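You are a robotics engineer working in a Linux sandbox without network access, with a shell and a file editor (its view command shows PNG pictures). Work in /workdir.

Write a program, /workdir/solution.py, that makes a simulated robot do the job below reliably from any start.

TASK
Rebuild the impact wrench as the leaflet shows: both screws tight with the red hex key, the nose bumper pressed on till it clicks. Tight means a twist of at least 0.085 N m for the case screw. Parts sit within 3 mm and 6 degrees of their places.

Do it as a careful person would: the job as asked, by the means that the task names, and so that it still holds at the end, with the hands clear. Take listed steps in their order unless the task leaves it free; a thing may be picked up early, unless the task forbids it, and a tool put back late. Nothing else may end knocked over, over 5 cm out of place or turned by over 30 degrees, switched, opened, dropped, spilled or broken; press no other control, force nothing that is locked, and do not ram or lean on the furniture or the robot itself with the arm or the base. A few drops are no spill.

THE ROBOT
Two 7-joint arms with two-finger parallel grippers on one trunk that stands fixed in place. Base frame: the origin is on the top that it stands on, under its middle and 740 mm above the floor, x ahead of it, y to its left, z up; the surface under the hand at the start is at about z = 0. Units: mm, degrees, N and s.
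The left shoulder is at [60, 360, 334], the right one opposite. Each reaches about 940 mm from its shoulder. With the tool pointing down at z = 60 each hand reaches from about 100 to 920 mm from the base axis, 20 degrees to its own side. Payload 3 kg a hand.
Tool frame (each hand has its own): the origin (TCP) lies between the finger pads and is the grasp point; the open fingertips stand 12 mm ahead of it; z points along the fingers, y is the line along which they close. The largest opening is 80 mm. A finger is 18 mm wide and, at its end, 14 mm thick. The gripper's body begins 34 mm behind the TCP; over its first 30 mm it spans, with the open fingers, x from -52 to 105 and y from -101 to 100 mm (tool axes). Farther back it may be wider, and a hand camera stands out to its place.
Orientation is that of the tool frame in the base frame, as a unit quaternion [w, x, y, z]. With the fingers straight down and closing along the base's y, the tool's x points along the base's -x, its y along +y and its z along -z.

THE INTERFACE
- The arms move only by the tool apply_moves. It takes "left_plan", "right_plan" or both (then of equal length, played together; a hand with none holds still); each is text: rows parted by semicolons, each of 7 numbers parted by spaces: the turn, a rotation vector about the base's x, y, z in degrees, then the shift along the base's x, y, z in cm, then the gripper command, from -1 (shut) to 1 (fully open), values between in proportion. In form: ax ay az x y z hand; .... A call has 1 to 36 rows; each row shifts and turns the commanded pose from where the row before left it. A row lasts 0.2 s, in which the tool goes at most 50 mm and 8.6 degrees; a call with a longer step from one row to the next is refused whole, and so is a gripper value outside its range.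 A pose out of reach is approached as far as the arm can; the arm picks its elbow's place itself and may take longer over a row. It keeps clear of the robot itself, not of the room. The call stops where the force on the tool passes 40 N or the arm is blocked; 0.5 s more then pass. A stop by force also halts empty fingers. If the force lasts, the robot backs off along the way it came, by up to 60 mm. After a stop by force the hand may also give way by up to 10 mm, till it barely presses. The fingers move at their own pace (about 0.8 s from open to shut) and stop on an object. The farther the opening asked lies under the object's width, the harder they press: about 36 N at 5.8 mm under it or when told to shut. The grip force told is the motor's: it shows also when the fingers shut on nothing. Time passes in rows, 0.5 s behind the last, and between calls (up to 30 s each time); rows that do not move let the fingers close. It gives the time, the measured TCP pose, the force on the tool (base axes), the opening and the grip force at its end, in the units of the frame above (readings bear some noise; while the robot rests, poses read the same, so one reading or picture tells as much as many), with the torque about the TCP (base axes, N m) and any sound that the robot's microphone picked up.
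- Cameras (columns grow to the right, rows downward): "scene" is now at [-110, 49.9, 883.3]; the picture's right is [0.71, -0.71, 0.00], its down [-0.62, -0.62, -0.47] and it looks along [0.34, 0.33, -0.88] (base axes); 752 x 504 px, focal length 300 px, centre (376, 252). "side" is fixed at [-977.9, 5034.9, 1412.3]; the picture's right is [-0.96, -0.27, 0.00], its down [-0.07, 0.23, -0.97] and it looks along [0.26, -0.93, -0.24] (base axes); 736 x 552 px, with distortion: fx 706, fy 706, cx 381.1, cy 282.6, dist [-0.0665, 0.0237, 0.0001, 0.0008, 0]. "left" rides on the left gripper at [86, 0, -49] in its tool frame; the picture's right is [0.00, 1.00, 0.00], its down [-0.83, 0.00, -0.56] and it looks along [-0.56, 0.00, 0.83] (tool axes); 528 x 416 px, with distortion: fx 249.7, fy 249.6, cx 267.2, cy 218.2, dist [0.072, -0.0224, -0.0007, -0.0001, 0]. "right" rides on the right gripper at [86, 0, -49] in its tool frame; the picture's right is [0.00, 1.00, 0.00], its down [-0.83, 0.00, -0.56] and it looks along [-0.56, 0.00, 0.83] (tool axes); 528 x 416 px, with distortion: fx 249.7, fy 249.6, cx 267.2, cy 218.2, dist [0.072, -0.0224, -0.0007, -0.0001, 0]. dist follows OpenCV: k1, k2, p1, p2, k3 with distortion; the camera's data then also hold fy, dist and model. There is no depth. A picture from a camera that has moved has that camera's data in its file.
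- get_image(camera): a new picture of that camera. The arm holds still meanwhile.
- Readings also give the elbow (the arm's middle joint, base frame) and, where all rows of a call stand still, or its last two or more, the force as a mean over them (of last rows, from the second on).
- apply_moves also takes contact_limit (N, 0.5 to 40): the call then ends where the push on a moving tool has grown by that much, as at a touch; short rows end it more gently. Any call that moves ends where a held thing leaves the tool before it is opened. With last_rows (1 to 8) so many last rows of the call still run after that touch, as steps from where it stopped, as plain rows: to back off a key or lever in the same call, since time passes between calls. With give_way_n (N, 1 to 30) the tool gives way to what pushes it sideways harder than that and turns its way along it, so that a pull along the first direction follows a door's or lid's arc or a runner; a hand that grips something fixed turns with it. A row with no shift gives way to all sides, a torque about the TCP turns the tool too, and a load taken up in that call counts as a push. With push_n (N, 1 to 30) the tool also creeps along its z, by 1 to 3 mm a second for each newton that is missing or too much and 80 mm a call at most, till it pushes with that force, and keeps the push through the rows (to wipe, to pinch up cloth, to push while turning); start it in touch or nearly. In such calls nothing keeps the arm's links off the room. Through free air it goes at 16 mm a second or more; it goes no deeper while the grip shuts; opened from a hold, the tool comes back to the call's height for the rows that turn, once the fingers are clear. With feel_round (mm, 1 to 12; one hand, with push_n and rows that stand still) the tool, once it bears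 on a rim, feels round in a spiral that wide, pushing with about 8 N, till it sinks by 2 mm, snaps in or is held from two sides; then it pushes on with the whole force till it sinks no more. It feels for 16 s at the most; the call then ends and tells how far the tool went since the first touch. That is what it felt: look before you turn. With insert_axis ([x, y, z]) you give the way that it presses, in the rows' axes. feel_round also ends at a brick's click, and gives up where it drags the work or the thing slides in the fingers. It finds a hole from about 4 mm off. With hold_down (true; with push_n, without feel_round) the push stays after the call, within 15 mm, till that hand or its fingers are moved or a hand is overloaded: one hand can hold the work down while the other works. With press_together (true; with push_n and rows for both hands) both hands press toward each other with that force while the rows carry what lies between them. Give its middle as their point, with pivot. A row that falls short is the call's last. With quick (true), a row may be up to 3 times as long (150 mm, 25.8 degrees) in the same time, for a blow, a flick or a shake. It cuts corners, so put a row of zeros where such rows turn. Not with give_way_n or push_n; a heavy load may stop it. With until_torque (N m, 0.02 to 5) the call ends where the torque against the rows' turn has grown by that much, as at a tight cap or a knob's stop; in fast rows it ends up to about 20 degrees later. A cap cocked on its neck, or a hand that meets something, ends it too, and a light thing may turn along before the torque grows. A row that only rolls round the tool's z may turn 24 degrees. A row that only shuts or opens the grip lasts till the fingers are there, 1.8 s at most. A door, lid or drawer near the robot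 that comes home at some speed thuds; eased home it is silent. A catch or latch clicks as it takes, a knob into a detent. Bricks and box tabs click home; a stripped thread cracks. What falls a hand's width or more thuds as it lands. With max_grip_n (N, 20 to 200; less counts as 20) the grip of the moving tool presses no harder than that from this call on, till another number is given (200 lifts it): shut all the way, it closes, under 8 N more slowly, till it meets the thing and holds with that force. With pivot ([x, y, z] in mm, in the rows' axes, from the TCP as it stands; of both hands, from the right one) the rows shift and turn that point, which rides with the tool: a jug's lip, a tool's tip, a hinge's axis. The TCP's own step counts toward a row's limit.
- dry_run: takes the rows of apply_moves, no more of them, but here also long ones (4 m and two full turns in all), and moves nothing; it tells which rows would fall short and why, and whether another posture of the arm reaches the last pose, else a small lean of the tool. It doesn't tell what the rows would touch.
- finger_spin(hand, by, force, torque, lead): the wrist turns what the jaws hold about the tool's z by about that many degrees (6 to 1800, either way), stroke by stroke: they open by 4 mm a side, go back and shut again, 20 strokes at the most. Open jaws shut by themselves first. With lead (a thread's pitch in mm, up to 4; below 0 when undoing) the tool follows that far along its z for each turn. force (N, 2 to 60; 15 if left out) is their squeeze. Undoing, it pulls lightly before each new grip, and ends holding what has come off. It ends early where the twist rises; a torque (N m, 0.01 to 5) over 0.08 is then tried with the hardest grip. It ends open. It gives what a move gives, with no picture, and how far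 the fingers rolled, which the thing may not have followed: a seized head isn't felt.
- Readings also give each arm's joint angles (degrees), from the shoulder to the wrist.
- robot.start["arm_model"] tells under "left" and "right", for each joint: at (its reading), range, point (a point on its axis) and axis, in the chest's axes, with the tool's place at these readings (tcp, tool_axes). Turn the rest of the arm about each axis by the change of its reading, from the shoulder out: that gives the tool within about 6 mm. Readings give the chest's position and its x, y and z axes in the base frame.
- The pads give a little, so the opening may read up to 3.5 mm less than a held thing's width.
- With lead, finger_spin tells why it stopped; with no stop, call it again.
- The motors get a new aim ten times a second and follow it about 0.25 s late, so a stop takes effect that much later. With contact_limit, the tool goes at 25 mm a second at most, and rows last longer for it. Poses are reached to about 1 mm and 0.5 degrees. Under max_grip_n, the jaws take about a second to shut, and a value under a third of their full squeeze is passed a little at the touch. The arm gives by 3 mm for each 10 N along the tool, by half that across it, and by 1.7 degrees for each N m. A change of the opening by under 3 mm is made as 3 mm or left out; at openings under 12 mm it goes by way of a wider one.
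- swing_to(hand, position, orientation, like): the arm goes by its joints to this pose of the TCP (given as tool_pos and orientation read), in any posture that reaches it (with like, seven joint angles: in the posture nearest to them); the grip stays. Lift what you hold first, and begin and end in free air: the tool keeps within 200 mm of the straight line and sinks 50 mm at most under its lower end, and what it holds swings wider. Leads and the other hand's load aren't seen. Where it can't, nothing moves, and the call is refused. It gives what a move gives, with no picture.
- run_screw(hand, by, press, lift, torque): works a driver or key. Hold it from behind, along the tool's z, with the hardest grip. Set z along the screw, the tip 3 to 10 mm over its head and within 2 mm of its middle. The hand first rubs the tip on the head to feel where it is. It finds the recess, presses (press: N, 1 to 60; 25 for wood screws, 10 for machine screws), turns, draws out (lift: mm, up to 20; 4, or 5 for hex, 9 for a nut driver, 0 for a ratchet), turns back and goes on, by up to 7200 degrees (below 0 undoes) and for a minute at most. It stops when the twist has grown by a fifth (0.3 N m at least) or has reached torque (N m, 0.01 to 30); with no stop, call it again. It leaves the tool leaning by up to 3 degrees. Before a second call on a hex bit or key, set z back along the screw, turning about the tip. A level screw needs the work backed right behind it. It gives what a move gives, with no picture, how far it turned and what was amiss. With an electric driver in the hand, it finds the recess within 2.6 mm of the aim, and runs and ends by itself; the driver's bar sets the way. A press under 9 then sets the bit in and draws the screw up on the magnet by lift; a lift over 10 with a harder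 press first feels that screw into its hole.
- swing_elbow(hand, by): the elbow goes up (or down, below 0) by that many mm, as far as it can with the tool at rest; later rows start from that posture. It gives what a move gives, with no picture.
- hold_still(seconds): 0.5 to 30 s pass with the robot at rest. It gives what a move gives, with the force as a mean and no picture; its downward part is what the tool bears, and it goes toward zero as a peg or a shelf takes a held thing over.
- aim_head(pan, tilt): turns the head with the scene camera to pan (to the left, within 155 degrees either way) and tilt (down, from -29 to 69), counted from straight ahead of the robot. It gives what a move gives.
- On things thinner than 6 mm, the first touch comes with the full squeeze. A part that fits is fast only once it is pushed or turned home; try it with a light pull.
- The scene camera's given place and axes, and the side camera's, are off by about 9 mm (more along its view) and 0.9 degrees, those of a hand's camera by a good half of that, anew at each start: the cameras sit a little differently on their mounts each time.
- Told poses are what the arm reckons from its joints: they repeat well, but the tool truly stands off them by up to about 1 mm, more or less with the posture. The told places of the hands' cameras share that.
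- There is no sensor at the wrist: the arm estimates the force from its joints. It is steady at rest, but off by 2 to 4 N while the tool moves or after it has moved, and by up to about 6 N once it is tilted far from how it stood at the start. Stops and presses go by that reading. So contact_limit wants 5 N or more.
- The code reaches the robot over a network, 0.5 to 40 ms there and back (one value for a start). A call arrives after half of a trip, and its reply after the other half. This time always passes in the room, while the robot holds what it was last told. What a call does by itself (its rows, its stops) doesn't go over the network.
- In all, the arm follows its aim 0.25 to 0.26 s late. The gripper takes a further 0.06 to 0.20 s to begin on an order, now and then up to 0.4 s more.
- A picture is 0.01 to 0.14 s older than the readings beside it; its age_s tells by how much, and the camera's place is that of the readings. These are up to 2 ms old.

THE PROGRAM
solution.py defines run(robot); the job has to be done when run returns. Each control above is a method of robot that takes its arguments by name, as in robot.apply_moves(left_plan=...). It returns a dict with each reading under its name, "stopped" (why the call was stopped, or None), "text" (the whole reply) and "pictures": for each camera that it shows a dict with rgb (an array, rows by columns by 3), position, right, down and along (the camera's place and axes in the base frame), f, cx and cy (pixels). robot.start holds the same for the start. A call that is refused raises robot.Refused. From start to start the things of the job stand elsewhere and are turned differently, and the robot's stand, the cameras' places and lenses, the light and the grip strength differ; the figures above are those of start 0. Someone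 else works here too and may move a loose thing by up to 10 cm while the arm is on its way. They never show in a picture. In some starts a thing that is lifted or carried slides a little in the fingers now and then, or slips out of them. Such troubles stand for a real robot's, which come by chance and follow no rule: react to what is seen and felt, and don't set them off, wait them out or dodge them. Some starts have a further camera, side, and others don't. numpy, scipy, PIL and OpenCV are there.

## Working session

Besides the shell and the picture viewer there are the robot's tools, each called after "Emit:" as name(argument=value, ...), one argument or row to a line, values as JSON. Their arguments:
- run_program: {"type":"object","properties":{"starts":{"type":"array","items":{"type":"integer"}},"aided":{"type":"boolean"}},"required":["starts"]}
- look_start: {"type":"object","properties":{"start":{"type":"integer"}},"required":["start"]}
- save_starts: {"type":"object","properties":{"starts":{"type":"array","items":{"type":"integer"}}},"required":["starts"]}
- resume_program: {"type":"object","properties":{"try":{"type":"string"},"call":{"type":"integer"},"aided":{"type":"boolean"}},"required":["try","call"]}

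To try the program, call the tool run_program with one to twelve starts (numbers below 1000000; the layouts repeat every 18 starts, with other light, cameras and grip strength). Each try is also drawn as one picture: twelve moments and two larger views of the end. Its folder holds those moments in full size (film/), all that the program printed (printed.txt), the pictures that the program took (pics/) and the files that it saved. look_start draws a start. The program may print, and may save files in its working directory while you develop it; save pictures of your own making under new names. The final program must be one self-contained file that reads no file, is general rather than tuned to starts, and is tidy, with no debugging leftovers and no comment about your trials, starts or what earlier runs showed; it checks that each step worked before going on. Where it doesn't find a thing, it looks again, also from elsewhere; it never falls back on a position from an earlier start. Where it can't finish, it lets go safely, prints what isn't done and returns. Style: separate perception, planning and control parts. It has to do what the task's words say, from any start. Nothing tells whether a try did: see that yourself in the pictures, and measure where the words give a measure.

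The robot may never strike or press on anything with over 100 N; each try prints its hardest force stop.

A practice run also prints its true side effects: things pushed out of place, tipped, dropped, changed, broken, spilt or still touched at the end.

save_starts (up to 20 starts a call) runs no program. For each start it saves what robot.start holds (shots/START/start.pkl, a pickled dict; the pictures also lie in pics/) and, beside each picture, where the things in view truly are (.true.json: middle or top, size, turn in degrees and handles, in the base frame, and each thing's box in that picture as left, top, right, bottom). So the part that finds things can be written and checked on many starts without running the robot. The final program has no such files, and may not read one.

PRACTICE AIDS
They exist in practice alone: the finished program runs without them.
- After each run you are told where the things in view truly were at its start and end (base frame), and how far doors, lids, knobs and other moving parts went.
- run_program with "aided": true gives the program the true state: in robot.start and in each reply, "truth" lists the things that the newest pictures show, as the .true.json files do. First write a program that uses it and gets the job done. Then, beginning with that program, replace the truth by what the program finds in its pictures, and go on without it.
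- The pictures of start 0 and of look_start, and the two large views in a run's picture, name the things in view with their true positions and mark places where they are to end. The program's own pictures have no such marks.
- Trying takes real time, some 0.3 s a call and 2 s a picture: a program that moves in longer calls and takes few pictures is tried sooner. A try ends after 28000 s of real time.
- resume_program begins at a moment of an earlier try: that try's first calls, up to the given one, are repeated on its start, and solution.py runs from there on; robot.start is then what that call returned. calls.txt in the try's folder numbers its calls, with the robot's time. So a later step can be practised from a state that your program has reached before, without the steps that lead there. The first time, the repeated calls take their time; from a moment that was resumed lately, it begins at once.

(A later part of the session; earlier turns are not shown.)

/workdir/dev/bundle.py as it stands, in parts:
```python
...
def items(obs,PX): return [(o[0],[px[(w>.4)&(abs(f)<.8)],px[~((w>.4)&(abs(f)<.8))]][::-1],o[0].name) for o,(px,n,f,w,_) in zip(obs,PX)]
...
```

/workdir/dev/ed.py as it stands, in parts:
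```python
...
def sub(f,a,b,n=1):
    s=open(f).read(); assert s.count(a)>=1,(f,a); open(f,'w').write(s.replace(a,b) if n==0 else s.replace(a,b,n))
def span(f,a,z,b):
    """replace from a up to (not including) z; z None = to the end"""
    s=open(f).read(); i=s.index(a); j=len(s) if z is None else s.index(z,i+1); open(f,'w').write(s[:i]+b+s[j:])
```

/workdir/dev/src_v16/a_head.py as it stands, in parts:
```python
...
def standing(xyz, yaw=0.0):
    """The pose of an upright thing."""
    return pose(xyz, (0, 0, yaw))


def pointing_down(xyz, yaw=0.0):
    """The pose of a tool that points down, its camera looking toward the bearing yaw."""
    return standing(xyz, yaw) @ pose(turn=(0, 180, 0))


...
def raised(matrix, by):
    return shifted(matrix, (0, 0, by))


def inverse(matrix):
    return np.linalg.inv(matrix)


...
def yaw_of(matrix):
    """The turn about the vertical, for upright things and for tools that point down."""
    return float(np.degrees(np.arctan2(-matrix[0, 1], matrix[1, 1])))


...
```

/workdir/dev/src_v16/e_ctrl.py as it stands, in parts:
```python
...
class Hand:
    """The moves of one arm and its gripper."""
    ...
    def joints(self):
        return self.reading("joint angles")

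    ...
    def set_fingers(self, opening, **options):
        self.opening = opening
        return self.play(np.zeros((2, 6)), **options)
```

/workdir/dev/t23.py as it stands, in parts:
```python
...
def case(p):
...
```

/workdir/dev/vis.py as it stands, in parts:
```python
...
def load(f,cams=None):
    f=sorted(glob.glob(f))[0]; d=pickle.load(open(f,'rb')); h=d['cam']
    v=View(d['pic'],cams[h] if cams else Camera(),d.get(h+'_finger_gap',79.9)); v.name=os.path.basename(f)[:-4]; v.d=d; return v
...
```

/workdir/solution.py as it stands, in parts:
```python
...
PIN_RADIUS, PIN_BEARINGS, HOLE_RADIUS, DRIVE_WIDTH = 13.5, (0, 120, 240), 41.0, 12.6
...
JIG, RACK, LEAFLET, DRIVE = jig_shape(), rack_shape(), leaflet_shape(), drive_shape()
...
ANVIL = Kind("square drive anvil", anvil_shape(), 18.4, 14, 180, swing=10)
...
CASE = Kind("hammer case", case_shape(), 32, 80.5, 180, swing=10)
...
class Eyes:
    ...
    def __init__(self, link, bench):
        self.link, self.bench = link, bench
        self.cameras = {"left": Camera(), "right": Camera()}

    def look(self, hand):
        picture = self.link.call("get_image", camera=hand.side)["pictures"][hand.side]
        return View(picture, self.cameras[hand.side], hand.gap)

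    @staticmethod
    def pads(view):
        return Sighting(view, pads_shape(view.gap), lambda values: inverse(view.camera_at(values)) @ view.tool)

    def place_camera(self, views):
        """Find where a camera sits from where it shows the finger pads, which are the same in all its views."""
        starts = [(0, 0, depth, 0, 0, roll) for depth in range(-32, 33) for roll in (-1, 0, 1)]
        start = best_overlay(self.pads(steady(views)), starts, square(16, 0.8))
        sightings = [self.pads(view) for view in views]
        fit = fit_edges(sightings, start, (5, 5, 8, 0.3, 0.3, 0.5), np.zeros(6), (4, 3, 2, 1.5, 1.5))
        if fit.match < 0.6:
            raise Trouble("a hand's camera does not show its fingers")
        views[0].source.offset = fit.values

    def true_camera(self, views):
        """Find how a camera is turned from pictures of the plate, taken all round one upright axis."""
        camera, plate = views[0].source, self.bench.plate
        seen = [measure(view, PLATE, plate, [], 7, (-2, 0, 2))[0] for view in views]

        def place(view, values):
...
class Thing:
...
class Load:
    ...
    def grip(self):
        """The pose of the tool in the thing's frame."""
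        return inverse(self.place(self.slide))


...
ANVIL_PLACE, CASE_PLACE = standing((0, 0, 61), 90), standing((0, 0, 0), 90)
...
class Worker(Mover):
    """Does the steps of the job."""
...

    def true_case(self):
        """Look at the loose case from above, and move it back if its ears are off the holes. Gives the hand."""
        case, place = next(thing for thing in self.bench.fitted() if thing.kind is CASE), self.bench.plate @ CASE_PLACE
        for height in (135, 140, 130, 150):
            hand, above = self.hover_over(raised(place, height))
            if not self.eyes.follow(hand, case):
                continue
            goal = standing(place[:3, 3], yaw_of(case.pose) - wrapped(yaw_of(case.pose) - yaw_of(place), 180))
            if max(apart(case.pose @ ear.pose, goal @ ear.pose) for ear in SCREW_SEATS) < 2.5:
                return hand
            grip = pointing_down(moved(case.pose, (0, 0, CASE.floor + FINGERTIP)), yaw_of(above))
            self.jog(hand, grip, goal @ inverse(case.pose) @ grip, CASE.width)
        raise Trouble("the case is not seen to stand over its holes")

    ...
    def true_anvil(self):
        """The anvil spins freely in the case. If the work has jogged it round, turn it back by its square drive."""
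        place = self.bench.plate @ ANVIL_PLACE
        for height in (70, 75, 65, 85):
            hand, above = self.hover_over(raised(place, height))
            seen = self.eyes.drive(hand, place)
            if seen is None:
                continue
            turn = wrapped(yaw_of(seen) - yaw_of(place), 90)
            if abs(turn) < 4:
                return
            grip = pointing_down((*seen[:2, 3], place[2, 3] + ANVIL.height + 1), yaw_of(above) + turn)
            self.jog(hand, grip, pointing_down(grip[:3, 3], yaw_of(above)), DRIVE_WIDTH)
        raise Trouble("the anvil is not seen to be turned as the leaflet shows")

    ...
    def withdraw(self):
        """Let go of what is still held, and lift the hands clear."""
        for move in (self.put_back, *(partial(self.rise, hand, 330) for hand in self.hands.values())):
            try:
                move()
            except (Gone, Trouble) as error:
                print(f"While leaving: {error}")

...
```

```bash
cd /workdir; sed -n '/^ASSEMBLY/,/^SCREW_HEADS/p' src/b_parts.py; grep -n "HAMMER" src/*.py | head -20; cat > dev/k17.py <<'E'
import sys,glob,json,cv2,numpy as np
run=sys.argv[1]; a,b=int(sys.argv[2]),int(sys.argv[3])
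P={int(f.split('/')[-1].split('_')[0]):f for f in glob.glob(run+'/pics/*_[lr]*.png')}
G=[int(l.split()[0]) for l in open(run+'/calls.txt') if 'get_image' in l]; F=[P[k] for k in sorted(P) if k>0]; P=dict(zip(G,F))
cells=[]
for k in sorted(P):
    if a<=k<=b:
        im=cv2.imread(P[k])[::-1,::-1]; im=(255*(im/255)**0.8).astype(np.uint8)
        c=np.ascontiguousarray(im[70:330,140:390]); cv2.putText(c,'%d %s'%(k,P[k].split('/')[-1][:-4]),(3,14),0,.5,(0,255,255)); cells.append(c)
while len(cells)%7: cells.append(np.zeros_like(cells[0]))
cv2.imwrite('/workdir/m.png',np.vstack([np.hstack(cells[i:i+7]) for i in range(0,len(cells),7)]))
E
python dev/k17.py runs/069_start166 217 372
```

```text
src/b_parts.py:204:HAMMER = Kind("striking hammer", hammer_shape(), 52, 3, 180)
src/b_parts.py:215:COUNTS = {GEAR: 3, SPINDLE: 1, SEAT: 1, SPRING: 1, HAMMER: 1, ANVIL: 1, WASHER: 1, CASE: 1, SCREW: 2, KEY: 1, BUMPER: 1}
src/b_parts.py:298:          on_its_rim(HAMMER, GREY, 25.8, 20, 7.4), on_its_rim(BUMPER, BLACK, 21.3, 11.8, 16.2),
src/b_parts.py:299:          upside_down(HAMMER, 25.8, 13), upside_down(SEAT, 17.9, 4)]
src/d_plan.py:807:    (HAMMER, Seat(standing((0, 0, 41), 90), 27, 27, 180)),
src/d_plan.py:808:    (ANVIL, Seat(standing((0, 0, 20)), 8, 8, 180, base=HAMMER.shape)),
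```

View /workdir/m.png

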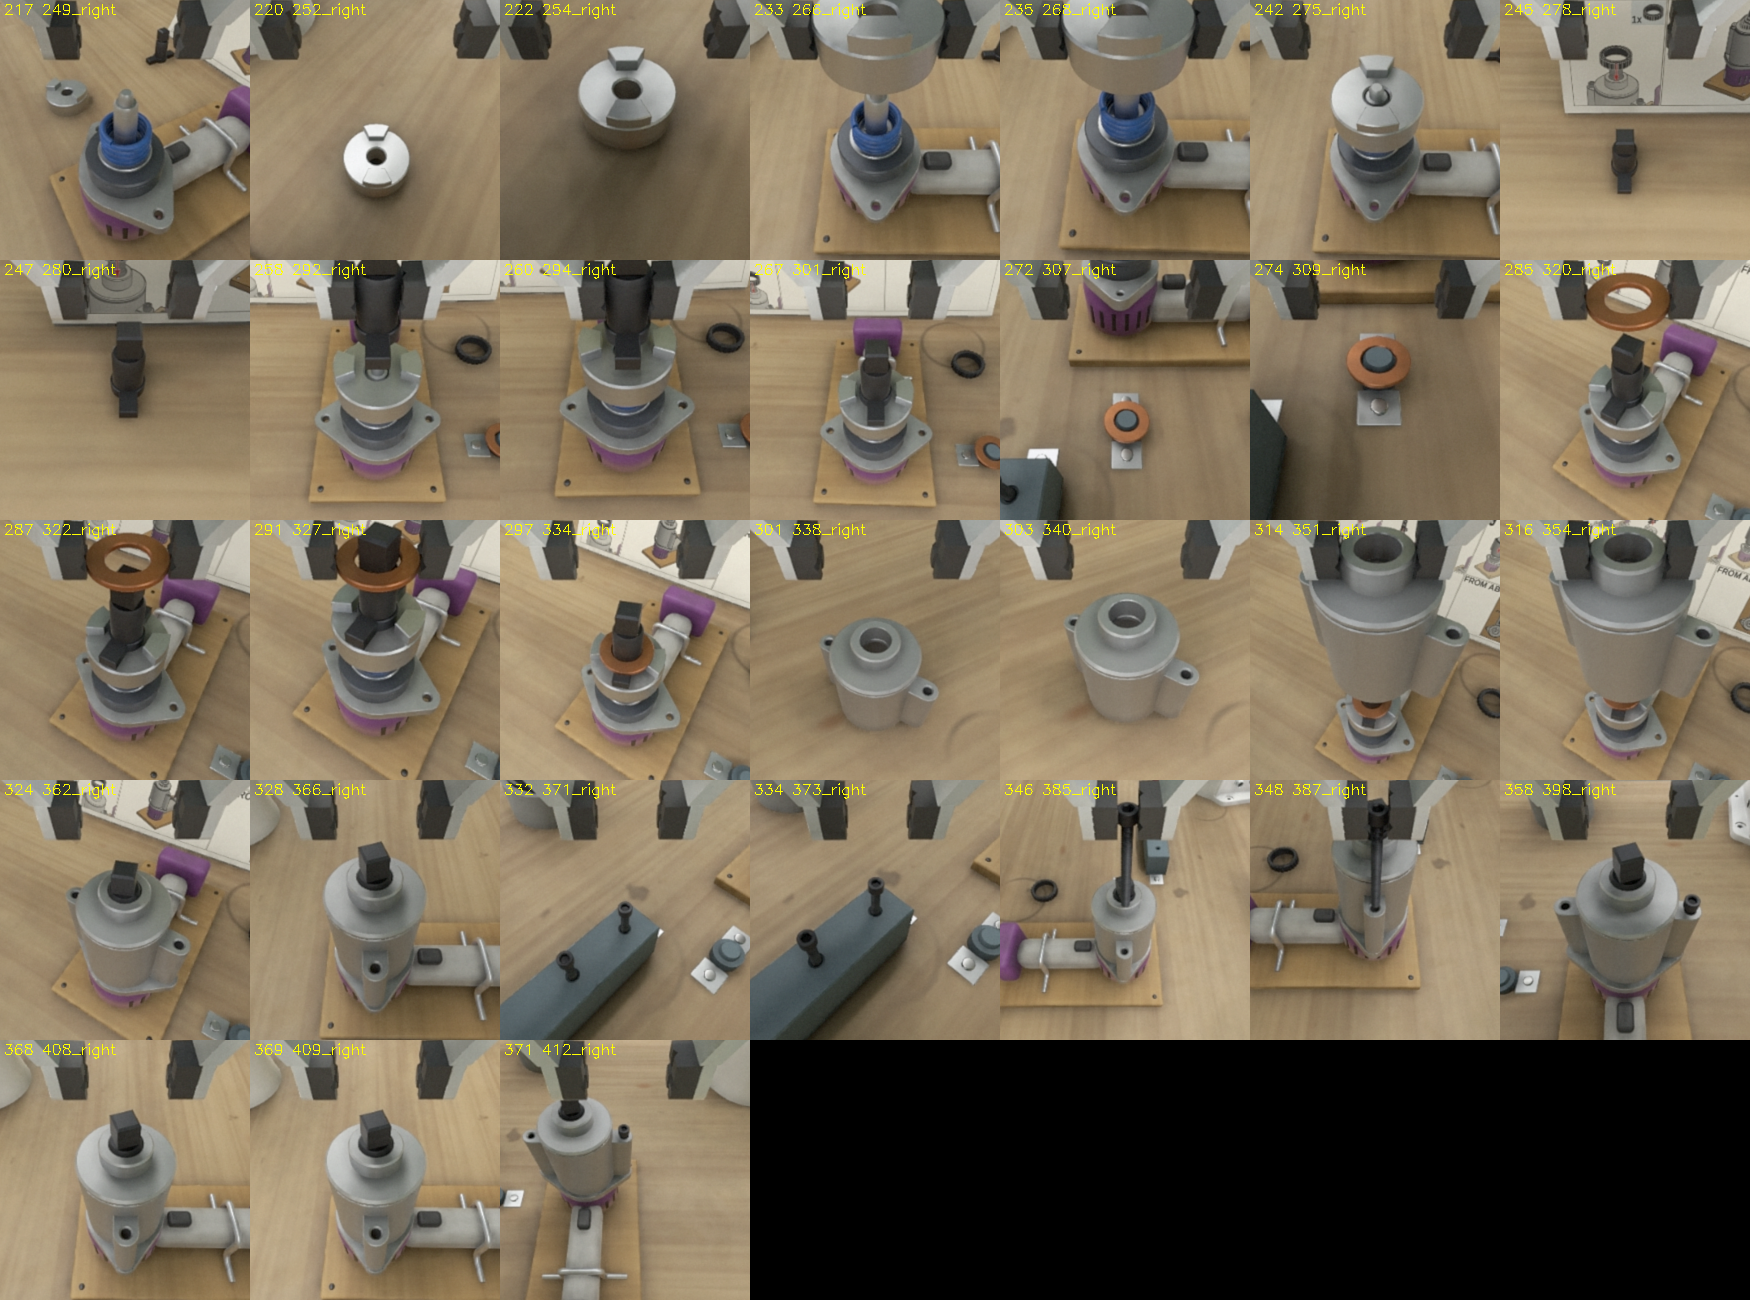

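```bash
cd /workdir; python - <<'E'
import cv2,numpy as np
r='runs/069_start166/pics/'
cs=[]
for n in ('320','322','327','334'):
    im=cv2.imread(r+n+'_right.png')[::-1,::-1]
    cs.append(cv2.resize(im[80:260,205:330],None,fx=3.4,fy=3.4,interpolation=cv2.INTER_CUBIC))
cv2.imwrite('m.png',np.hstack(cs))
E
sed -n 775,830p src/d_plan.py; grep -n "def seated" -A32 src/c_eyes.py; grep -n "def drive" -A22 src/c_eyes.py; grep -n "def follow\b" -A16 src/c_eyes.py; grep -n "def resolve" -A22 src/d_plan.py;  grep -n "def admits" -A10 src/d_plan.py
```

```text
        """How to bring a held thing to its seat, or None."""
        if side == seat.cramped or seat.straight and (tilt_of(grip) < 175 or grip[2, 3] > thing.kind.height):
            return None
        room = self.bench.room(thing)
        yaws = np.arange(0, 360, seat.period) if seat.period else np.arange(0, 360, 30) - yaw_of(grip)
        options = []
        for yaw in yaws:
            tool = seat.pose @ standing((0, 0, 0), yaw) @ grip
            cost = self.hand_cost([tool], thing.kind.release, room, 0.3 if first else -2)
            if cost is not None:
                options.append((cost, side, tool))

        def solve(_, tool):
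            return self.reach(side, tool, [raised(tool, by) for by in seat.hovers], room)

        if first:
            for cost, _, tool in sorted(options, key=lambda option: option[0]):
                found = solve(side, tool)
                if found:
                    found.cost += cost
                    return found
            return None
        return self.cheapest(options, solve, failed)


ANVIL_PLACE, CASE_PLACE = standing((0, 0, 61), 90), standing((0, 0, 0), 90)
# The parts in the leaflet's order, each with its seat.
ASSEMBLY = [
    *((GEAR, Seat(standing(PIN_RADIUS * heading(bearing)), 12, 12)) for bearing in PIN_BEARINGS),
    (SPINDLE, Seat(standing((0, 0, 0)), 12, 12)),
    (SEAT, Seat(standing((0, 0, 16.7)), 51, 51)),
    (SPRING, Seat(standing((0, 0, 20)), 48, 48)),
    (HAMMER, Seat(standing((0, 0, 41), 90), 27, 27, 180)),
    (ANVIL, Seat(standing((0, 0, 20)), 8, 8, 180, base=HAMMER.shape)),
    (WASHER, Seat(standing((0, 0, 11)), 39, 39, base=ANVIL.shape, drop=3.5)),
    (CASE, Seat(CASE_PLACE, 110, 110, 180, over=ANVIL.shape)),
]
SCREW_SEATS = [Seat(standing((x, 0, 5.5)), 54, 105, base=CASE.shape, drop=6.5, ends=PLATE_HOLES)
               for x in (HOLE_RADIUS, -HOLE_RADIUS)]
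SCREW_HEADS = [Seat(raised(standing(hole), 72), 1, 39, straight=True) for hole in PLATE_HOLES]
KEY_HOME = Seat(standing(KEY_HOLE), KEY.sunk, 75, 360, base=RACK)
SPARE_HOLES = [replace(KEY_HOME, pose=standing(hole, yaw)) for hole in SCREW_HOLES for yaw in range(0, 360, 30)]
NOSE = Seat(standing((0, 0, 79)), 12, 31, base=CASE.shape)
236:    def seated(self, hand, kind, where):
237-        """The pose of a part if it is seen near a pose on the motor, upright and fully down, else None."""
238-        turns = (-8, -4, 0, 4, 8) if kind.period else (0,)
239-        view, patch = self.look(hand), kind.shape.patches[0]
240-        seen, match = measure(view, kind.shape, where, self.bench.screens(where), 2.4, turns, 1, 1.5)
241-        colour = paint_share([view], patch.paint, moved(seen, patch.inside))[0]
242-        if match * (1 + colour) > kind.proof and abs(seen[2, 3] - where[2, 3]) < 2.5 and tilt_of(seen) < 5:
243-            return standing((*seen[:2, 3], where[2, 3]), yaw_of(seen))
244-        return None
245-
246-    def follow(self, hand, thing):
247-        """Look where a fitted part has got to. Whether it is seen."""
248-        screens = self.bench.screens(thing.pose, thing)
249-        seen, match = measure(self.look(hand), thing.kind.shape, thing.pose, screens, 6, range(-30, 31, 3), 0.7)
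250-        if match > 0.45:
251-            thing.pose = standing((*seen[:2, 3], thing.pose[2, 3]), yaw_of(seen))
252-        return match > 0.45
253-
254-    def drive(self, hand, where):
255-        """The pose near a guess at which the anvil's square drive is seen, or None."""
256-        seen, match = measure(self.look(hand), DRIVE, where, [], 4, DRIVE.turns, 1)
257-        return seen if match > 0.45 else None
254:    def drive(self, hand, where):
255-        """The pose near a guess at which the anvil's square drive is seen, or None."""
256-        seen, match = measure(self.look(hand), DRIVE, where, [], 4, DRIVE.turns, 1)
257-        return seen if match > 0.45 else None
246:    def follow(self, hand, thing):
247-        """Look where a fitted part has got to. Whether it is seen."""
248-        screens = self.bench.screens(thing.pose, thing)
249-        seen, match = measure(self.look(hand), thing.kind.shape, thing.pose, screens, 6, range(-30, 31, 3), 0.7)
250-        if match > 0.45:
251-            thing.pose = standing((*seen[:2, 3], thing.pose[2, 3]), yaw_of(seen))
252-        return match > 0.45
253-
254-    def drive(self, hand, where):
255-        """The pose near a guess at which the anvil's square drive is seen, or None."""
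256-        seen, match = measure(self.look(hand), DRIVE, where, [], 4, DRIVE.turns, 1)
257-        return seen if match > 0.45 else None
223:    def resolve(self, seat):
224-        """A seat that is given in the frame of its base, in the robot's frame."""
225-        places = dict(self.shapes(*self.loose()))
226-        base = places.get(seat.base, self.plate)
227-        where = base @ seat.pose
228-        aside = (places.get(seat.over, where) - where)[:3, 3] * (0.5, 0.5, 0)
229-        return replace(seat, pose=shifted(where, aside), landmark=(seat.base, base))
230-
231-    def loose(self, kind=None):
232-        return [thing for thing in self.things if not thing.fitted and kind in (None, thing.kind.part)]
233-
234-    def fitted(self):
235-        return [thing for thing in self.things if thing.fitted]
236-
237-    def doubt(self, thing):
238-        self.things = [other for other in self.things if other is not thing]
239-        self.doubted.append(thing)
240-
241-    def disturb(self, thing):
242-        """Forget where a thing is, as it is about to be pushed."""
243-        self.doubt(thing)
244-        self.carried.add(thing.kind.part)
245-
294:    def admits(self, where):
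295-        """Whether a thing at this pose is near enough to the seat's, and turned as it should be."""
296-        turn = wrapped(yaw_of(where) - yaw_of(self.pose), self.period) if self.period else 0
297-        return apart(where, self.pose) < 4 and abs(turn) < 4
298-
299-
300-def steps_through(stops, step):
301-    """Postures on the straight lines through these, at most step degrees apart."""
302-    legs = [np.linspace(a, b, int(np.abs(b - a).max() / step) + 2)[1:] for a, b in zip(stops, stops[1:])]
303-    return np.concatenate([stops[:1], *legs])
304-
```

View /workdir/m.png

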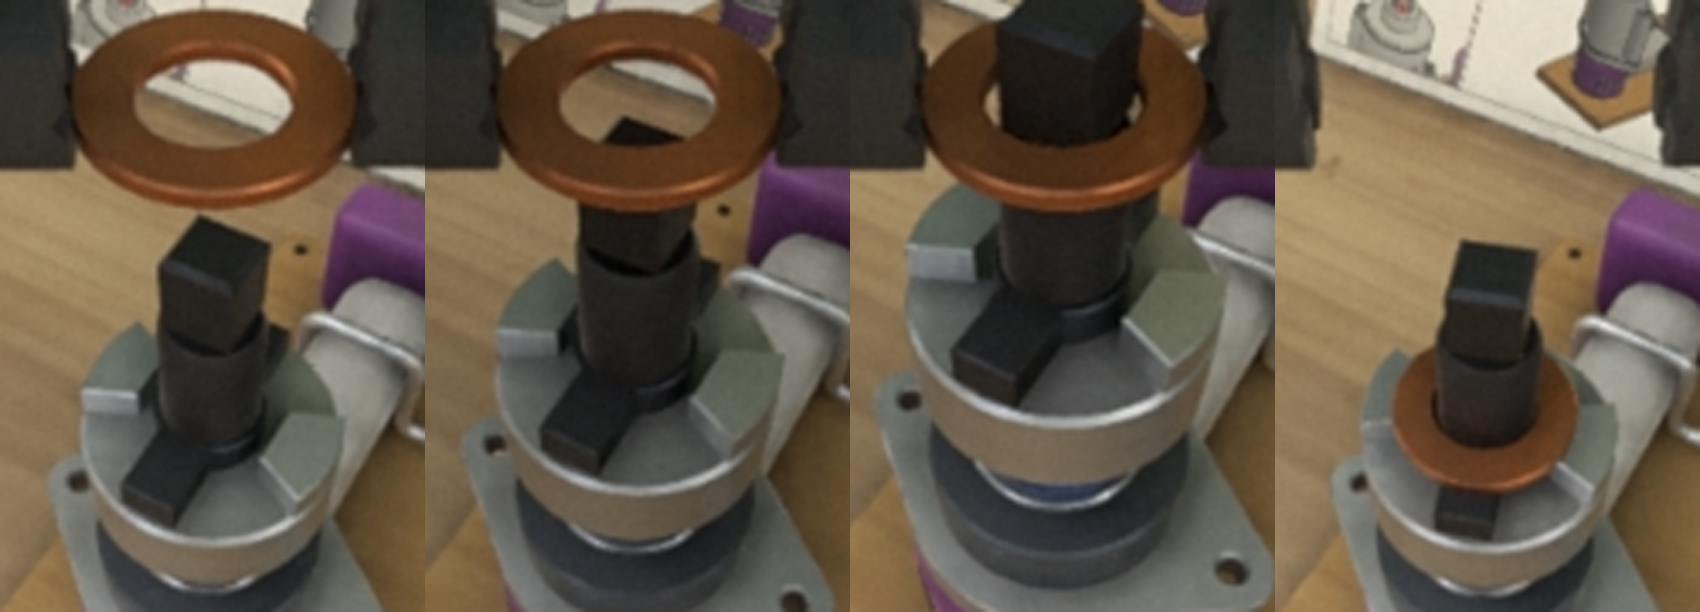

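```bash
cd /workdir; tail -28 runs/069_start166/calls.txt; cat dev/mk.sh dev/final.sh; ls dev/x_*; wc -c dev/x_*.py | tail -30; grep -n "def hammer_shape" -A16 src/b_parts.py; grep -n "def anvil_shape" -A14 src/b_parts.py; grep -n "def hovering" -A16 src/d_plan.py; grep -n "def glide" -A32 src/e_ctrl.py; grep -n "DRIVE" src/b_parts.py
```

```text
609 1042.6 s apply_moves
610 1043.7 s apply_moves
611 1044.7 s apply_moves
612 1044.7 s dry_run
613 1045.6 s apply_moves
614 1047.1 s swing_to
615 1048.2 s apply_moves
616 1048.2 s get_image
617 1052.5 s apply_moves
618 1054.6 s apply_moves
619 1056.7 s apply_moves
620 1058.9 s apply_moves
621 1060.2 s apply_moves
622 1060.2 s get_image
623 1061.0 s swing_to
624 1062.0 s apply_moves
625 1062.0 s get_image
626 1063.0 s apply_moves
627 1064.9 s apply_moves
628 1066.2 s apply_moves
629 1067.3 s apply_moves
630 1068.7 s apply_moves
631 1069.6 s apply_moves
632 1070.4 s swing_to
633 1071.3 s apply_moves
634 1071.3 s get_image
635 1071.4 s dry_run
636 1073.3 s apply_moves
#!/bin/bash
# mk.sh [extra...] : traced build
cd /workdir; cat src/a_head.py src/b_shapes.py src/b_parts.py src/c_vision.py src/c_eyes.py src/d_plan.py src/e_ctrl.py src/f_work.py dev/trace.py $(for e in "$@"; do echo dev/$e.py; done) > solution.py; python3 -c "import ast;ast.parse(open('solution.py').read())"
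#!/bin/bash
cd /workdir; cat src/{a_head,b_shapes,b_parts,c_vision,c_eyes,d_plan,e_ctrl,f_work}.py > solution.py; python3 -c "import ast;ast.parse(open('solution.py').read())"; python3 dev/unused.py; sync
dev/x_aided.py
dev/x_cut.py
dev/x_cut2.py
dev/x_cut3.py
dev/x_cut4.py
dev/x_drop.py
dev/x_fall.py
dev/x_jolt.py
dev/x_key.py
dev/x_keydrop.py
dev/x_mid.py
dev/x_probe.py
dev/x_res.py
dev/x_slip.py
dev/x_tip.py
 6031 dev/x_aided.py
  234 dev/x_cut.py
  234 dev/x_cut2.py
  234 dev/x_cut3.py
  234 dev/x_cut4.py
 1696 dev/x_drop.py
 1822 dev/x_fall.py
  648 dev/x_jolt.py
  832 dev/x_key.py
 1550 dev/x_keydrop.py
  467 dev/x_mid.py
 1558 dev/x_probe.py
 5170 dev/x_res.py
  978 dev/x_slip.py
 1724 dev/x_tip.py
23412 total
32:def hammer_shape():
33-    body = Tube(25.8, 0, 20, 7.4)
34-    solids, edges = [body], [circle(25.6, 19.6), circle(7.4, 19.4), circle(25.8, 0.3)]
35-    for side in (0, 180):
36-        lug = np.array([14 * heading(side - 23.5)] + [25.3 * heading(side + a) for a in np.linspace(-23.5, 23.5, 5)]
37-                       + [14 * heading(side + 23.5)])[:, :2]
38-        solids.append(Prism(lug, 20, 27))
39-        edges += border(lug, 26.9)
40-    return Shape(solids, edges, [body], [Patch(STEEL, rings((12, 20), (21, 20)), rings((35, 12)))],
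41-                 turns=range(-90, 90, 10))
42-
43-
44-def anvil_shape():
45-    wings, square = rectangle(5.5, 23.6), rectangle(DRIVE_WIDTH / 2, DRIVE_WIDTH / 2)
46-    collar, shaft = Tube(11, 0, 7.3), Tube(9.25, 7.3, 35.3)
47-    edges = border(wings, 7.3) + border(wings, 0.2) + border(square, 48.2) + uprights(square, 35.3, 48)
48-    edges += [circle(11, 0.2), circle(9.25, 35.3)]
44:def anvil_shape():
45-    wings, square = rectangle(5.5, 23.6), rectangle(DRIVE_WIDTH / 2, DRIVE_WIDTH / 2)
46-    collar, shaft = Tube(11, 0, 7.3), Tube(9.25, 7.3, 35.3)
47-    edges = border(wings, 7.3) + border(wings, 0.2) + border(square, 48.2) + uprights(square, 35.3, 48)
48-    edges += [circle(11, 0.2), circle(9.25, 35.3)]
49-    patch = Patch(BLACK, np.r_[lattice([0], [0], [5, 25, 42]), lattice([0], [-20, -13, 13, 20], [4])],
50-                  np.r_[lattice([-17, 17], [-17, 0, 17], [3]), lattice([0], [-31, 31], [3])])
51-    solids = [Prism(wings, 0, 7.3), Prism(square, 35.3, 49), collar, shaft]
52-    return Shape(solids, edges, [shaft], [patch], range(0, 180, 12), (-10, -5, 0, 5, 10))
53-
54-
55-def drive_shape():
56-    """The end of the anvil that stands out of the case, in the anvil's frame."""
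57-    square = rectangle(DRIVE_WIDTH / 2, DRIVE_WIDTH / 2)
58-    edges = border(square, 48.8) + uprights(square, 35.3, 48) + [circle(9.25, 35.3)]
717:    def hovering(self, sides, where, sink=0):
718-        """How to hold one of these hands pointing down at a place from which it can sink that far, or None."""
719-        room = self.bench.room()
720-        options = [(0, side, where @ pointing_down((0, 0, 0), yaw)) for side in sides for yaw in range(0, 360, 90)]
721-        return self.cheapest(options, lambda side, tool: self.reach(side, tool, [tool], room, [raised(tool, -sink)]))
722-
723-    def meeting(self, side, kind, grip):
724-        """How a hand offers a fallen part to the other, which takes it by its top, or None."""
725-        part, giver, taker, room = kind.part, self.hands[side], self.hands[OTHER[side]], self.bench.room()
726-        held = inverse(kind.shape.rest) @ grip
727-        grips = [grip_pose(Thing(part, np.eye(4)), turn, 0, part.slide) for turn in part.turns or range(0, 360, 15)]
728-        gaps = [min(hand_distance(moved(inverse(held) @ each, hand_points(part.opening)), kind.opening),
729-                    hand_distance(moved(inverse(each) @ held, hand_points(kind.opening)), part.opening))
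730-                for each in grips]
731-        if max(gaps) < 2:
732-            return None
733-        bearing, offers = 90 if side == "left" else -90, []
105:    def glide(self, *targets, step=20.0, **options):
106-        """Move in straight lines through poses, step mm a row; each leg may have its own step."""
107-        rows, self.aimed = self.rows_through(targets, step), targets[-1]
108-        return self.play(rows, **options)
109-
110-    def settle(self, target):
111-        """Take out the error that is left at the end of a move, if it is more than the arm's usual one."""
112-        miss = way_between(self.pose, target)
113-        if length(miss[:3]) > 0.8 or length(miss[3:]) > 1.1:
114-            self.glide(target)
115-
116-    def can_glide(self, *targets):
117-        rows = np.array(self.rows_through(targets, 40))
118-        rows = [some.sum(0) for some in np.array_split(rows, min(36, len(rows)))]
119-        reply = self.link.call("dry_run", **self.plan(rows))
120-        return "would fall short" not in reply["text"]
121-
122-    def swing(self, joints, tool=None):
123-        """Go to a posture joint by joint, in pieces that keep near a straight line."""
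124-        start, end = self.pose, self.kinematics.tool(joints) if tool is None else tool
125-        half = (self.joints + joints) / 2
126-        middle, small = self.kinematics.tool(half)[:3, 3], np.abs(joints - self.joints).max() < 20
127-        if small or (length(middle - (start + end)[:3, 3] / 2) < 130 and middle[2] > min(start[2, 3], end[2, 3]) - 30):
128-            x, y, z, w = Rotation.from_matrix(end[:3, :3]).as_quat()
129-            try:
130-                reply = self.call("swing_to", hand=self.side, position=end[:3, 3].tolist(),
131-                                  orientation=[float(v) for v in (w, x, y, z)], like=[float(q) for q in joints])
132-                if reply["stopped"]:
133-                    raise Trouble(f"the {self.side} arm was stopped: {reply['stopped']}")
134-                return
135-            except Refusal:
136-                if small:
137-                    self.planner.barred.append(joints)
20:PIN_RADIUS, PIN_BEARINGS, HOLE_RADIUS, DRIVE_WIDTH = 13.5, (0, 120, 240), 41.0, 12.6
45:    wings, square = rectangle(5.5, 23.6), rectangle(DRIVE_WIDTH / 2, DRIVE_WIDTH / 2)
57:    square = rectangle(DRIVE_WIDTH / 2, DRIVE_WIDTH / 2)
158:JIG, RACK, LEAFLET, DRIVE = jig_shape(), rack_shape(), leaflet_shape(), drive_shape()
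```

```bash
cd /workdir; cat dev/res.py | head -40; python - <<'E'
import glob
for r in sorted(glob.glob('runs/06[789]*')+glob.glob('runs/055*')):
    L=[l.split() for l in open(r+'/calls.txt')]
    s=''.join({'get_image':'I','apply_moves':'m','swing_to':'S','dry_run':'d','run_screw':'R'}.get(l[3],'?') for l in L)
    print(r,s[-34:])
E
```

```text
# res.py pkl first_step [last_step]: writes dev/x_res.py, a run() that starts from the logged state
import sys,glob,pickle,base64
d=pickle.load(open(glob.glob('/workdir/runs/'+sys.argv[1]+'*.pkl')[0],'rb'))
s=base64.b64encode(pickle.dumps({k:d[k] for k in('things','held','fixtures','cams')})).decode()
open('/workdir/dev/x_res.py','w').write('''
import base64
_D=pickle.loads(base64.b64decode(%r))
def _restore(w):
    for s,(o,wood) in _D['cams'].items(): w.eyes.cameras[s].offset=o; w.eyes.cameras[s].wood=wood
    w.bench.fixtures={globals()[n]:p for n,p in _D['fixtures'].items()}
    w.bench.things=[Thing(KINDS[n],p,f) for n,p,f in _D['things']]
    for s,(n,g,p) in _D['held'].items(): w.hands[s].load=Load(Thing(KINDS[n],p),inverse(g)); w.hands[s].opening=0
    w.bench.carried={t.kind for t in w.bench.fitted()}|set(w.bench.missing()); STATE['y0']=round(w.bench.plate[1,3]/50)*50
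_steps=Worker.steps
Worker.steps=lambda w:(_restore(w),_steps(w)[%s:%s])[1]
'''%(s,sys.argv[2],sys.argv[3] if len(sys.argv)>3 else ''))
runs/055_start135 ISISISSSSISISISISSSSSSSISISISIdmdm
runs/055_start136 mIdmmmdmdmSdImImmmmmdmSmImmmISmIdm
runs/055_start138 IdmmmdmdmSdImImmmmdmSSmImmmmISmIdm
runs/055_start140 IdmmmdmdmSdImImmmmdmSSmImmmmISmIdm
runs/055_start141 SSISISSISISSISSSSSISISSISISISISISS
runs/055_start142 dmmmdmdmSSdImImmmmdmSmImmmmISSmIdm
runs/055_start143 mmdmdmSSSSdImImmmmdmSSmImmmmISmIdm
runs/055_start144 mIdmIdmSdImImRmmdmIdmIdmIdmSdImImR
runs/055_start145 dmmmdmdmSSdImImmmmdmSmImmmmISSmIdm
runs/055_start146 SSmImmmmmISmISmISmISmImmmmmSmIdmdm
runs/055_start147 dmmmdmdmSdImImmmmdmSmImmmmISmIdmdm
runs/055_start155 mIdmmmdmdmSdImImmmmdmSmImmmmISmIdm
runs/067_start149 mIdmmmmdmSmImIdmmmmdmSmImIdmmmmmdm
runs/067_start150 mmdmdmSdImImmmmdmSSmImmmmmISmIdmdm
runs/067_start151 mmmdmdmSdImImmmmdmSSmImmmmISmIdmdm
runs/067_start152 mIdmmmmdmdmSdImImmmmdmSmImmmISmIdm
runs/067_start153 IdmmmdmdmSdImImmmmdmSSmImmmmISmIdm
runs/067_start154 dmmmdmdmSdImImmmmmdmSmImmmmmISmIdm
runs/067_start156 mRmmdmIdmIdmIdmSdImImmmmmdmISSSSSS
runs/067_start157 dmmmdmdmSdImImmmmdmSSmImmmmmISmIdm
runs/068_start158 dmmmdmdmSdImImmmmdmSmImmmmmISSmIdm
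runs/068_start159 IdmmmdmdmSdImImmmmdmSSmImmmmISmIdm
runs/068_start160 dmmmdmdmSSdImImmmmdmSmImmmmISSmIdm
runs/068_start161 mdmdmSSSSdImImmmmdmSSmImmmmmISmIdm
runs/068_start162 mdmdmSdImImmmmdmSSSSSmImmmmISSmIdm
runs/068_start163 dImImmmmdmSSmImmmmISSmImmmmmmSmIdm
runs/069_start164 mmmdmdmSdImImmmmdmSmImmmmISSmIdmdm
runs/069_start165 mmmdmdmSdImImmmmdmSSmImmmmISmIdmdm
runs/069_start166 SdImImmmmdmSmImmmmmISmImmmmmmSmIdm
runs/069_start167 dmmmdmdmSSdImImmmmdmSmImmmmISSmIdm
runs/069_start168 mmdmdmSdImImmmmdmSSmImmmmmISmIdmdm
```

```bash
cd /workdir; head -c 2500 dev/x_aided.py; echo; cat dev/ed.py; sed -n 1,28p src/f_work.py; sed -n 60,104p src/e_ctrl.py; grep -n "def plate" -B1 -A4 src/d_plan.py; ls shots | head -30; python - <<'E'
import json,glob
f=sorted(glob.glob('/workdir/shots/*/pics/*scene*.true.json'))[0]
d=json.load(open(f)); print(f); print(str(d)[:1500])
E
```

```text
import pickle,time
np.set_printoptions(precision=1,suppress=True,linewidth=150)
def short(r,h):
    keep=[l for l in r['text'].split('\n') if not l.startswith(('chest','head','right' if h=='left' else 'left')) and 'elbow' not in l and 'joints allow' not in l]
    return ' | '.join(keep).replace(h+'_','')
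class X:
    def __init__(s,robot):
        s.link=Link(robot); s.H={h:Hand(s.link,h) for h in ('left','right')}; s.n=0
        s.T=robot.start['truth']; s.stack=70
        w=s.find('thrust washer')[0]['centre']; s.y0=round((w[1]+125)/50)*50 if w[2]<20 else None
    def things(s):
        new=s.link.readings['truth']; names={t['name'] for t in new}; out=[]
        for n in names|{t['name'] for t in s.T}:
            a=[t for t in new if t['name']==n]; b=[t for t in s.T if t['name']==n]
            while a and b and len(b)>0 and len(a)<len([t for t in s.T if t['name']==n]):
                far=max(b,key=lambda t:min(length(np.array(t['centre'])-u['centre']) for u in a)); a.append(far); b.remove(far)
            out+=a or b
        s.T=out; return out
    def find(s,n): return [t for t in s.things() if t['name']==n]
    def other(s,h): o=s.H['left' if h.side=='right' else 'right']; return o.planner.body(o.joints)
    def room(s,skip=None):
        y=s.y0; c=[(370,y,0,125,60,0,14),(285,y,0,0,15,35,s.stack),(390,y,0,80,25,0,60),(465,y,0,15,35,0,70),(225,y-247,0,18,90,0,46)]
        for t in s.things():
            if t['name']=='leaflet':
                for k in range(8):
                    p=np.array(t['centre'])+heading(t['yaw']+90)*(k*17/2)
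                    c.append((p[0],p[1],t['yaw'],210,96.5-k*17/2,0,33.2*(k+1)))
            elif skip is None or length(np.array(t['centre'][:2])-skip[:2])>3:
                a,b=t['size'][:2]; r=min(a,b)/2
                c.append((*t['centre'][:2],t['yaw'],a/2-r,b/2-r,r,t['foot_top_z'][1]))
        return Room(c)
    def travel(s,h,q,tool=None,load=()):
        way=h.planner.way(h.joints,q,s.room(),s.other(h),load)
        assert way is not None
        for i,w in enumerate(way):
            t=s.link.readings['time']; q0=h.joints
            try: r=h.swing(w,tool if i==len(way)-1 else None)
            except s.link.robot.Refused as e:
                print('  REFUSED',e,q0,w)
                for k in (1,2,3,4): r=h.swing(q0+(w-q0)*k/4)
            assert not r['stopped'], r['stopped']
            if 0: print('  swing',np.abs(w-q0).max().round(),'t',round(r['time']-t,1),'dq',h.joints-w,'dp',h.pose[:3,3]-h.kinematics.
V='/workdir/src/c_vision.py'; Y='/workdir/src/c_eyes.py'; W='/workdir/src/f_work.py'; C='/workdir/src/e_ctrl.py'; P='/workdir/src/d_plan.py'; B='/workdir/src/b_parts.py'; S='/workdir/src/b_shapes.py'; A='/workdir/src/a_head.py'; T='/workdir/dev/trace.py'
def sub(f,a,b,n=1):
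    s=open(f).read(); assert s.count(a)>=1,(f,a); open(f,'w').write(s.replace(a,b) if n==0 else s.replace(a,b,n))
def span(f,a,z,b):
    """replace from a up to (not including) z; z None = to the end"""
    s=open(f).read(); i=s.index(a); j=len(s) if z is None else s.index(z,i+1); open(f,'w').write(s[:i]+b+s[j:])


class Mover:
    """Moves the arms through the air, and takes things and puts them down."""

    def __init__(self, robot):
        self.link = Link(robot)
        self.hands = {side: Hand(self.link, side) for side in OTHER}
        self.bench = Bench()
        self.planner = Planner(self.hands, self.bench)
        self.eyes = Eyes(self.link, self.bench)

    def travel(self, hand, joints, tool=None):
        """Take an arm to a posture. Where it can, it carries its load there upright and slowly."""
        way = self.planner.way(hand, joints)
        level = hand.load and self.planner.level_way(hand, way)
        if level and hand.can_glide(*level):
            if hand.glide(*level, step=30)["stopped"]:
                raise Trouble(f"the {hand.side} arm was stopped on its way")
            way = self.planner.way(hand, joints)
        for stop in way[:-1]:
            hand.swing(stop)
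        hand.swing(way[-1], tool)

    def park(self, hand, joints=ArmPlanner.PARKS[0]):
        if np.abs(hand.joints - joints).max() > 10:
            self.travel(hand, joints)

    def call(self, name, **arguments):
        """Make a move, and make sure afterwards that what was held is still there."""
        reply = self.link.call(name, **arguments)
        if self.load and (self.gap < max(2, self.load.kind.width - 5) or "left the tool" in (reply["stopped"] or "")):
            load, self.load = self.load, None
            self.set_fingers(load.kind.release)
            raise Gone(load.kind, self.pose)
        return reply

    def shut_on(self, thing):
        """Shut the fingers on a thing. Whether they hold it."""
        self.set_fingers(0)
        if not -4.5 < self.gap - thing.kind.width < 2 or self.gap < 2:
            self.set_fingers(thing.kind.opening)
            return False
        self.load = Load(thing, inverse(settled(thing, self.pose)))
        return True

    def plan(self, rows):
        """The argument that plays rows of (turn, shift) with the present grip."""
        grip = np.clip(self.opening / 40 - 1, -1, 1)
        text = "; ".join(" ".join(f"{value:.4f}" for value in (*row[:3], *row[3:] / 10, grip)) for row in rows)
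        return {f"{self.side}_plan": text}

    def play(self, rows, **options):
        rows = np.array(rows, float).reshape(-1, 6)
        for first in range(0, len(rows), 36):
            reply = self.call("apply_moves", **self.plan(rows[first:first + 36]), **options)
            if reply["stopped"]:
                break
        return reply

    def rows_through(self, targets, step):
        """Rows shift the arm's aim. After a free move that lies nearer to the last target than the reading does."""
        rows, start = [], self.pose
        miss = way_between(start, self.aimed)
        if length(miss[:3]) < 1 and length(miss[3:]) < 1.5:
            start = nudged(start, 0.6 * np.roll(miss, 3))
        for target, stride in zip(targets, np.broadcast_to(step, len(targets))):
            way = way_between(start, target)
            count = int(max(1, np.ceil(length(way[:3]) / 8), np.ceil(length(way[3:]) / stride)))
            rows += [way / count] * count
            start = target
        return rows

219-    @property
220:    def plate(self):
221-        return self.fixtures[JIG]
222-
223-    def resolve(self, seat):
224-        """A seat that is given in the frame of its base, in the robot's frame."""
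0
1
10
11
12
13
14
15
16
17
2
3
4
5
6
7
8
9
/workdir/shots/0/pics/000_scene.true.json
{'time_s': 0.0, 'things': [{'name': 'planet gear', 'centre': [369.0, 388.0, 5.0], 'size': [17.0, 17.0, 10.0], 'yaw': -153.0, 'tilt': 0, 'foot_top_z': [0.0, 10.0]}, {'name': 'ring gear spindle', 'centre': [432.0, 508.0, 34.0], 'size': [54.0, 54.0, 68.0], 'yaw': -16.0, 'tilt': 0, 'foot_top_z': [0.0, 68.0], 'box': [385, 181, 400, 199]}, {'name': 'spring seat', 'centre': [292.0, 497.0, 6.0], 'size': [36.0, 36.0, 12.0], 'yaw': 2.0, 'tilt': 0, 'foot_top_z': [0.0, 12.0]}, {'name': 'hammer spring', 'centre': [356.0, 245.0, 11.0], 'size': [33.0, 33.0, 22.0], 'yaw': -99.0, 'tilt': 0, 'foot_top_z': [0.0, 22.0], 'box': [428, 244, 439, 255]}, {'name': 'striking hammer', 'centre': [270.0, 278.0, 13.0], 'size': [52.0, 52.0, 26.0], 'yaw': 108.0, 'tilt': 0, 'foot_top_z': [0.0, 27.0], 'box': [400, 251, 417, 268]}, {'name': 'square drive anvil', 'centre': [142.0, 467.0, 25.0], 'size': [22.0, 47.0, 49.0], 'yaw': 94.0, 'tilt': 0, 'foot_top_z': [0.0, 49.0]}, {'name': 'thrust washer', 'centre': [290.0, 25.0, 14.0], 'size': [36.0, 36.0, 3.0], 'yaw': -90.0, 'tilt': 0, 'foot_top_z': [12.0, 15.0], 'box': [469, 304, 481, 316]}, {'name': 'hammer case', 'centre': [382.0, 14.0, 46.0], 'size': [97.0, 62.0, 91.0], 'yaw': -49.0, 'tilt': 0, 'foot_top_z': [0.0, 91.0], 'box': [479, 274, 518, 303]}, {'name': 'nose bumper', 'centre': [327.0, -100.0, 6.0], 'size': [43.0, 43.0, 12.0], 'yaw': 65.0, 'tilt': 0, 'foot_top_z': [0.0, 13.0], 'box': [509, 324, 525, 339]}, {'name': 'leaflet', 'centre': [609.0, 209.0, 133.0],
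```

```bash
cd /workdir; python - <<'E'
exec(open('dev/ed.py').read())
span(W,'    @staticmethod\n    def jog','    def true_case','''    @staticmethod
    def jog(hand, grip, goals, width):
        """Lower the fingers round a part that stands on the motor, and slide or turn it through these poses."""
        hand.set_fingers(width + 20)
        if not hand.glide(raised(grip, 15), grip, step=4, contact_limit=8)["stopped"]:
            hand.set_fingers(width - 3.6)
            for goal in goals:
                hand.glide(goal, step=2)
            hand.set_fingers(width + 20)
        hand.glide(raised(hand.pose, 20))

''')
sub(W,'self.jog(hand, grip, goal @ inverse(case.pose) @ grip, CASE.width)','self.jog(hand, grip, [goal @ inverse(case.pose) @ grip], CASE.width)')
sub(W,'''        """The anvil spins freely in the case. If the work has jogged it round, turn it back by its square drive."""
''','''        """The anvil spins freely in the case. If the work has jogged it round, turn it back by its square drive.

        The hidden hammer may have gone along, so the anvil first goes on till its wings have set the hammer's lugs right.
        """
''')
sub(W,'''            self.jog(hand, grip, pointing_down(grip[:3, 3], yaw_of(above)), DRIVE_WIDTH)
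''','''            goals = [pointing_down(grip[:3, 3], yaw_of(above) - by) for by in (np.sign(turn) * ANVIL_PLAY, 0)]
            self.jog(hand, grip, goals, DRIVE_WIDTH)
''')
sub(P,'''ANVIL_PLACE, CASE_PLACE = standing((0, 0, 61), 90), standing((0, 0, 0), 90)
''','''ANVIL_PLACE, CASE_PLACE = standing((0, 0, 61), 90), standing((0, 0, 0), 90)
ANVIL_PLAY = 43  # Degrees from its place till its wings meet the hammer's lugs.
''')
import pickle,glob
f=sorted(glob.glob('runs/067*/*.pkl'))[-1]; d=pickle.load(open(f,'rb')); print(f,{k:v.round(1).tolist() for k,v in d['fixtures'].items()}); print([(n,p[:3,3].round(1),f) for n,p,f in d['things']])
E
cat > dev/x_ham.py <<'E'

def run(robot):
    w = Worker(robot)
    T = lambda n: [t for t in w.link.readings['truth'] if t['name'] == n]
    def show(tag):
        print(tag, [(n, [(t['centre'], t['yaw']) for t in T(n)]) for n in ('striking hammer', 'square drive anvil', 'hammer case')])
    show('start')
    c = T('hammer case')[0]['centre']
    plate = standing((c[0], c[1], 70.3), 0)
    w.bench.fixtures = {JIG: plate}
    w.bench.things = [Thing(CASE, plate @ CASE_PLACE, True), Thing(ANVIL, plate @ ANVIL_PLACE, True)]
    def drive(hand, where):
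        w.eyes.look(hand); show('look')
        a = T('square drive anvil')[0]
        return standing((c[0], c[1], where[2, 3]), a['yaw'])
    w.eyes.drive = drive
    g = Hand.glide
    def glide(h, *t, **o):
        r = g(h, *t, **o); print('glide yaw %.1f' % yaw_of(h.pose), r['stopped'], h.joints.round(), r[h.side + '_wrist_torque'], r[h.side + '_contact_force']); return r
    Hand.glide = glide
    w.true_anvil()
    w.withdraw()
E
cat src/{a_head,b_shapes,b_parts,c_vision,c_eyes,d_plan,e_ctrl,f_work}.py dev/x_ham.py > solution.py; grep -n "self.readings" src/e_ctrl.py; grep -n "^def pointing_down" -A6 src/a_head.py;  grep -n "^def yaw_of" -A6 src/a_head.py
```

```text
runs/067_start157/0732_drive.pkl {'JIG': [[1.0, -0.0, 0.0, 284.6], [0.0, 1.0, 0.0, -99.7], [-0.0, -0.0, 1.0, 70.0], [0.0, 0.0, 0.0, 1.0]], 'RACK': [[1.0, -0.0, -0.0, 220.5], [0.0, 1.0, -0.0, -408.6], [0.0, 0.0, 1.0, 0.0], [0.0, 0.0, 0.0, 1.0]], 'LEAFLET': [[1.0, 0.0, 0.0, 525.0], [-0.0, 1.0, 0.0, -126.0], [0.0, 0.0, 1.0, 0.0], [0.0, 0.0, 0.0, 1.0]], 'STAND': [[1.0, -0.0, 0.0, 289.1], [0.0, 1.0, 0.0, -224.6], [0.0, 0.0, 1.0, 0.0], [0.0, 0.0, 0.0, 1.0]]}
[('planet gear', array([ 298. , -100.4,   70. ]), True), ('planet gear', array([277. , -88.5,  70. ]), True), ('planet gear', array([ 277.6, -111.7,   70. ]), True), ('ring gear spindle', array([ 284.7, -100.6,   70. ]), True), ('spring seat', array([284.5, -99.9,  86.7]), True), ('hammer spring', array([ 285.2, -100.9,   90. ]), True), ('striking hammer', array([285. , -99.9, 111. ]), True), ('square drive anvil', array([ 285.3, -100.5,  131. ]), True), ('thrust washer', array([ 284.8, -100.3,  138.5]), True), ('hammer case', array([284.6, -99.2,  70. ]), True), ('case screw', array([284.4, -58.3,  69. ]), True), ('case screw', array([ 284.7, -140.5,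   69. ]), True), ('red hex key', array([ 226. , -413.4,    4. ]), False), ('nose bumper', array([284.9, -99.1, 149. ]), True)]
12:        self.readings = dict(robot.start)
24:        self.readings.update(reply)
51:def pointing_down(xyz, yaw=0.0):
52-    """The pose of a tool that points down, its camera looking toward the bearing yaw."""
53-    return standing(xyz, yaw) @ pose(turn=(0, 180, 0))
54-
55-
56-def shifted(matrix, by):
57-    return pose(by) @ matrix
82:def yaw_of(matrix):
83-    """The turn about the vertical, for upright things and for tools that point down."""
84-    return float(np.degrees(np.arctan2(-matrix[0, 1], matrix[1, 1])))
85-
86-
87-def tilt_of(matrix):
88-    return float(np.degrees(np.arccos(np.clip(matrix[2, 2], -1, 1))))
```

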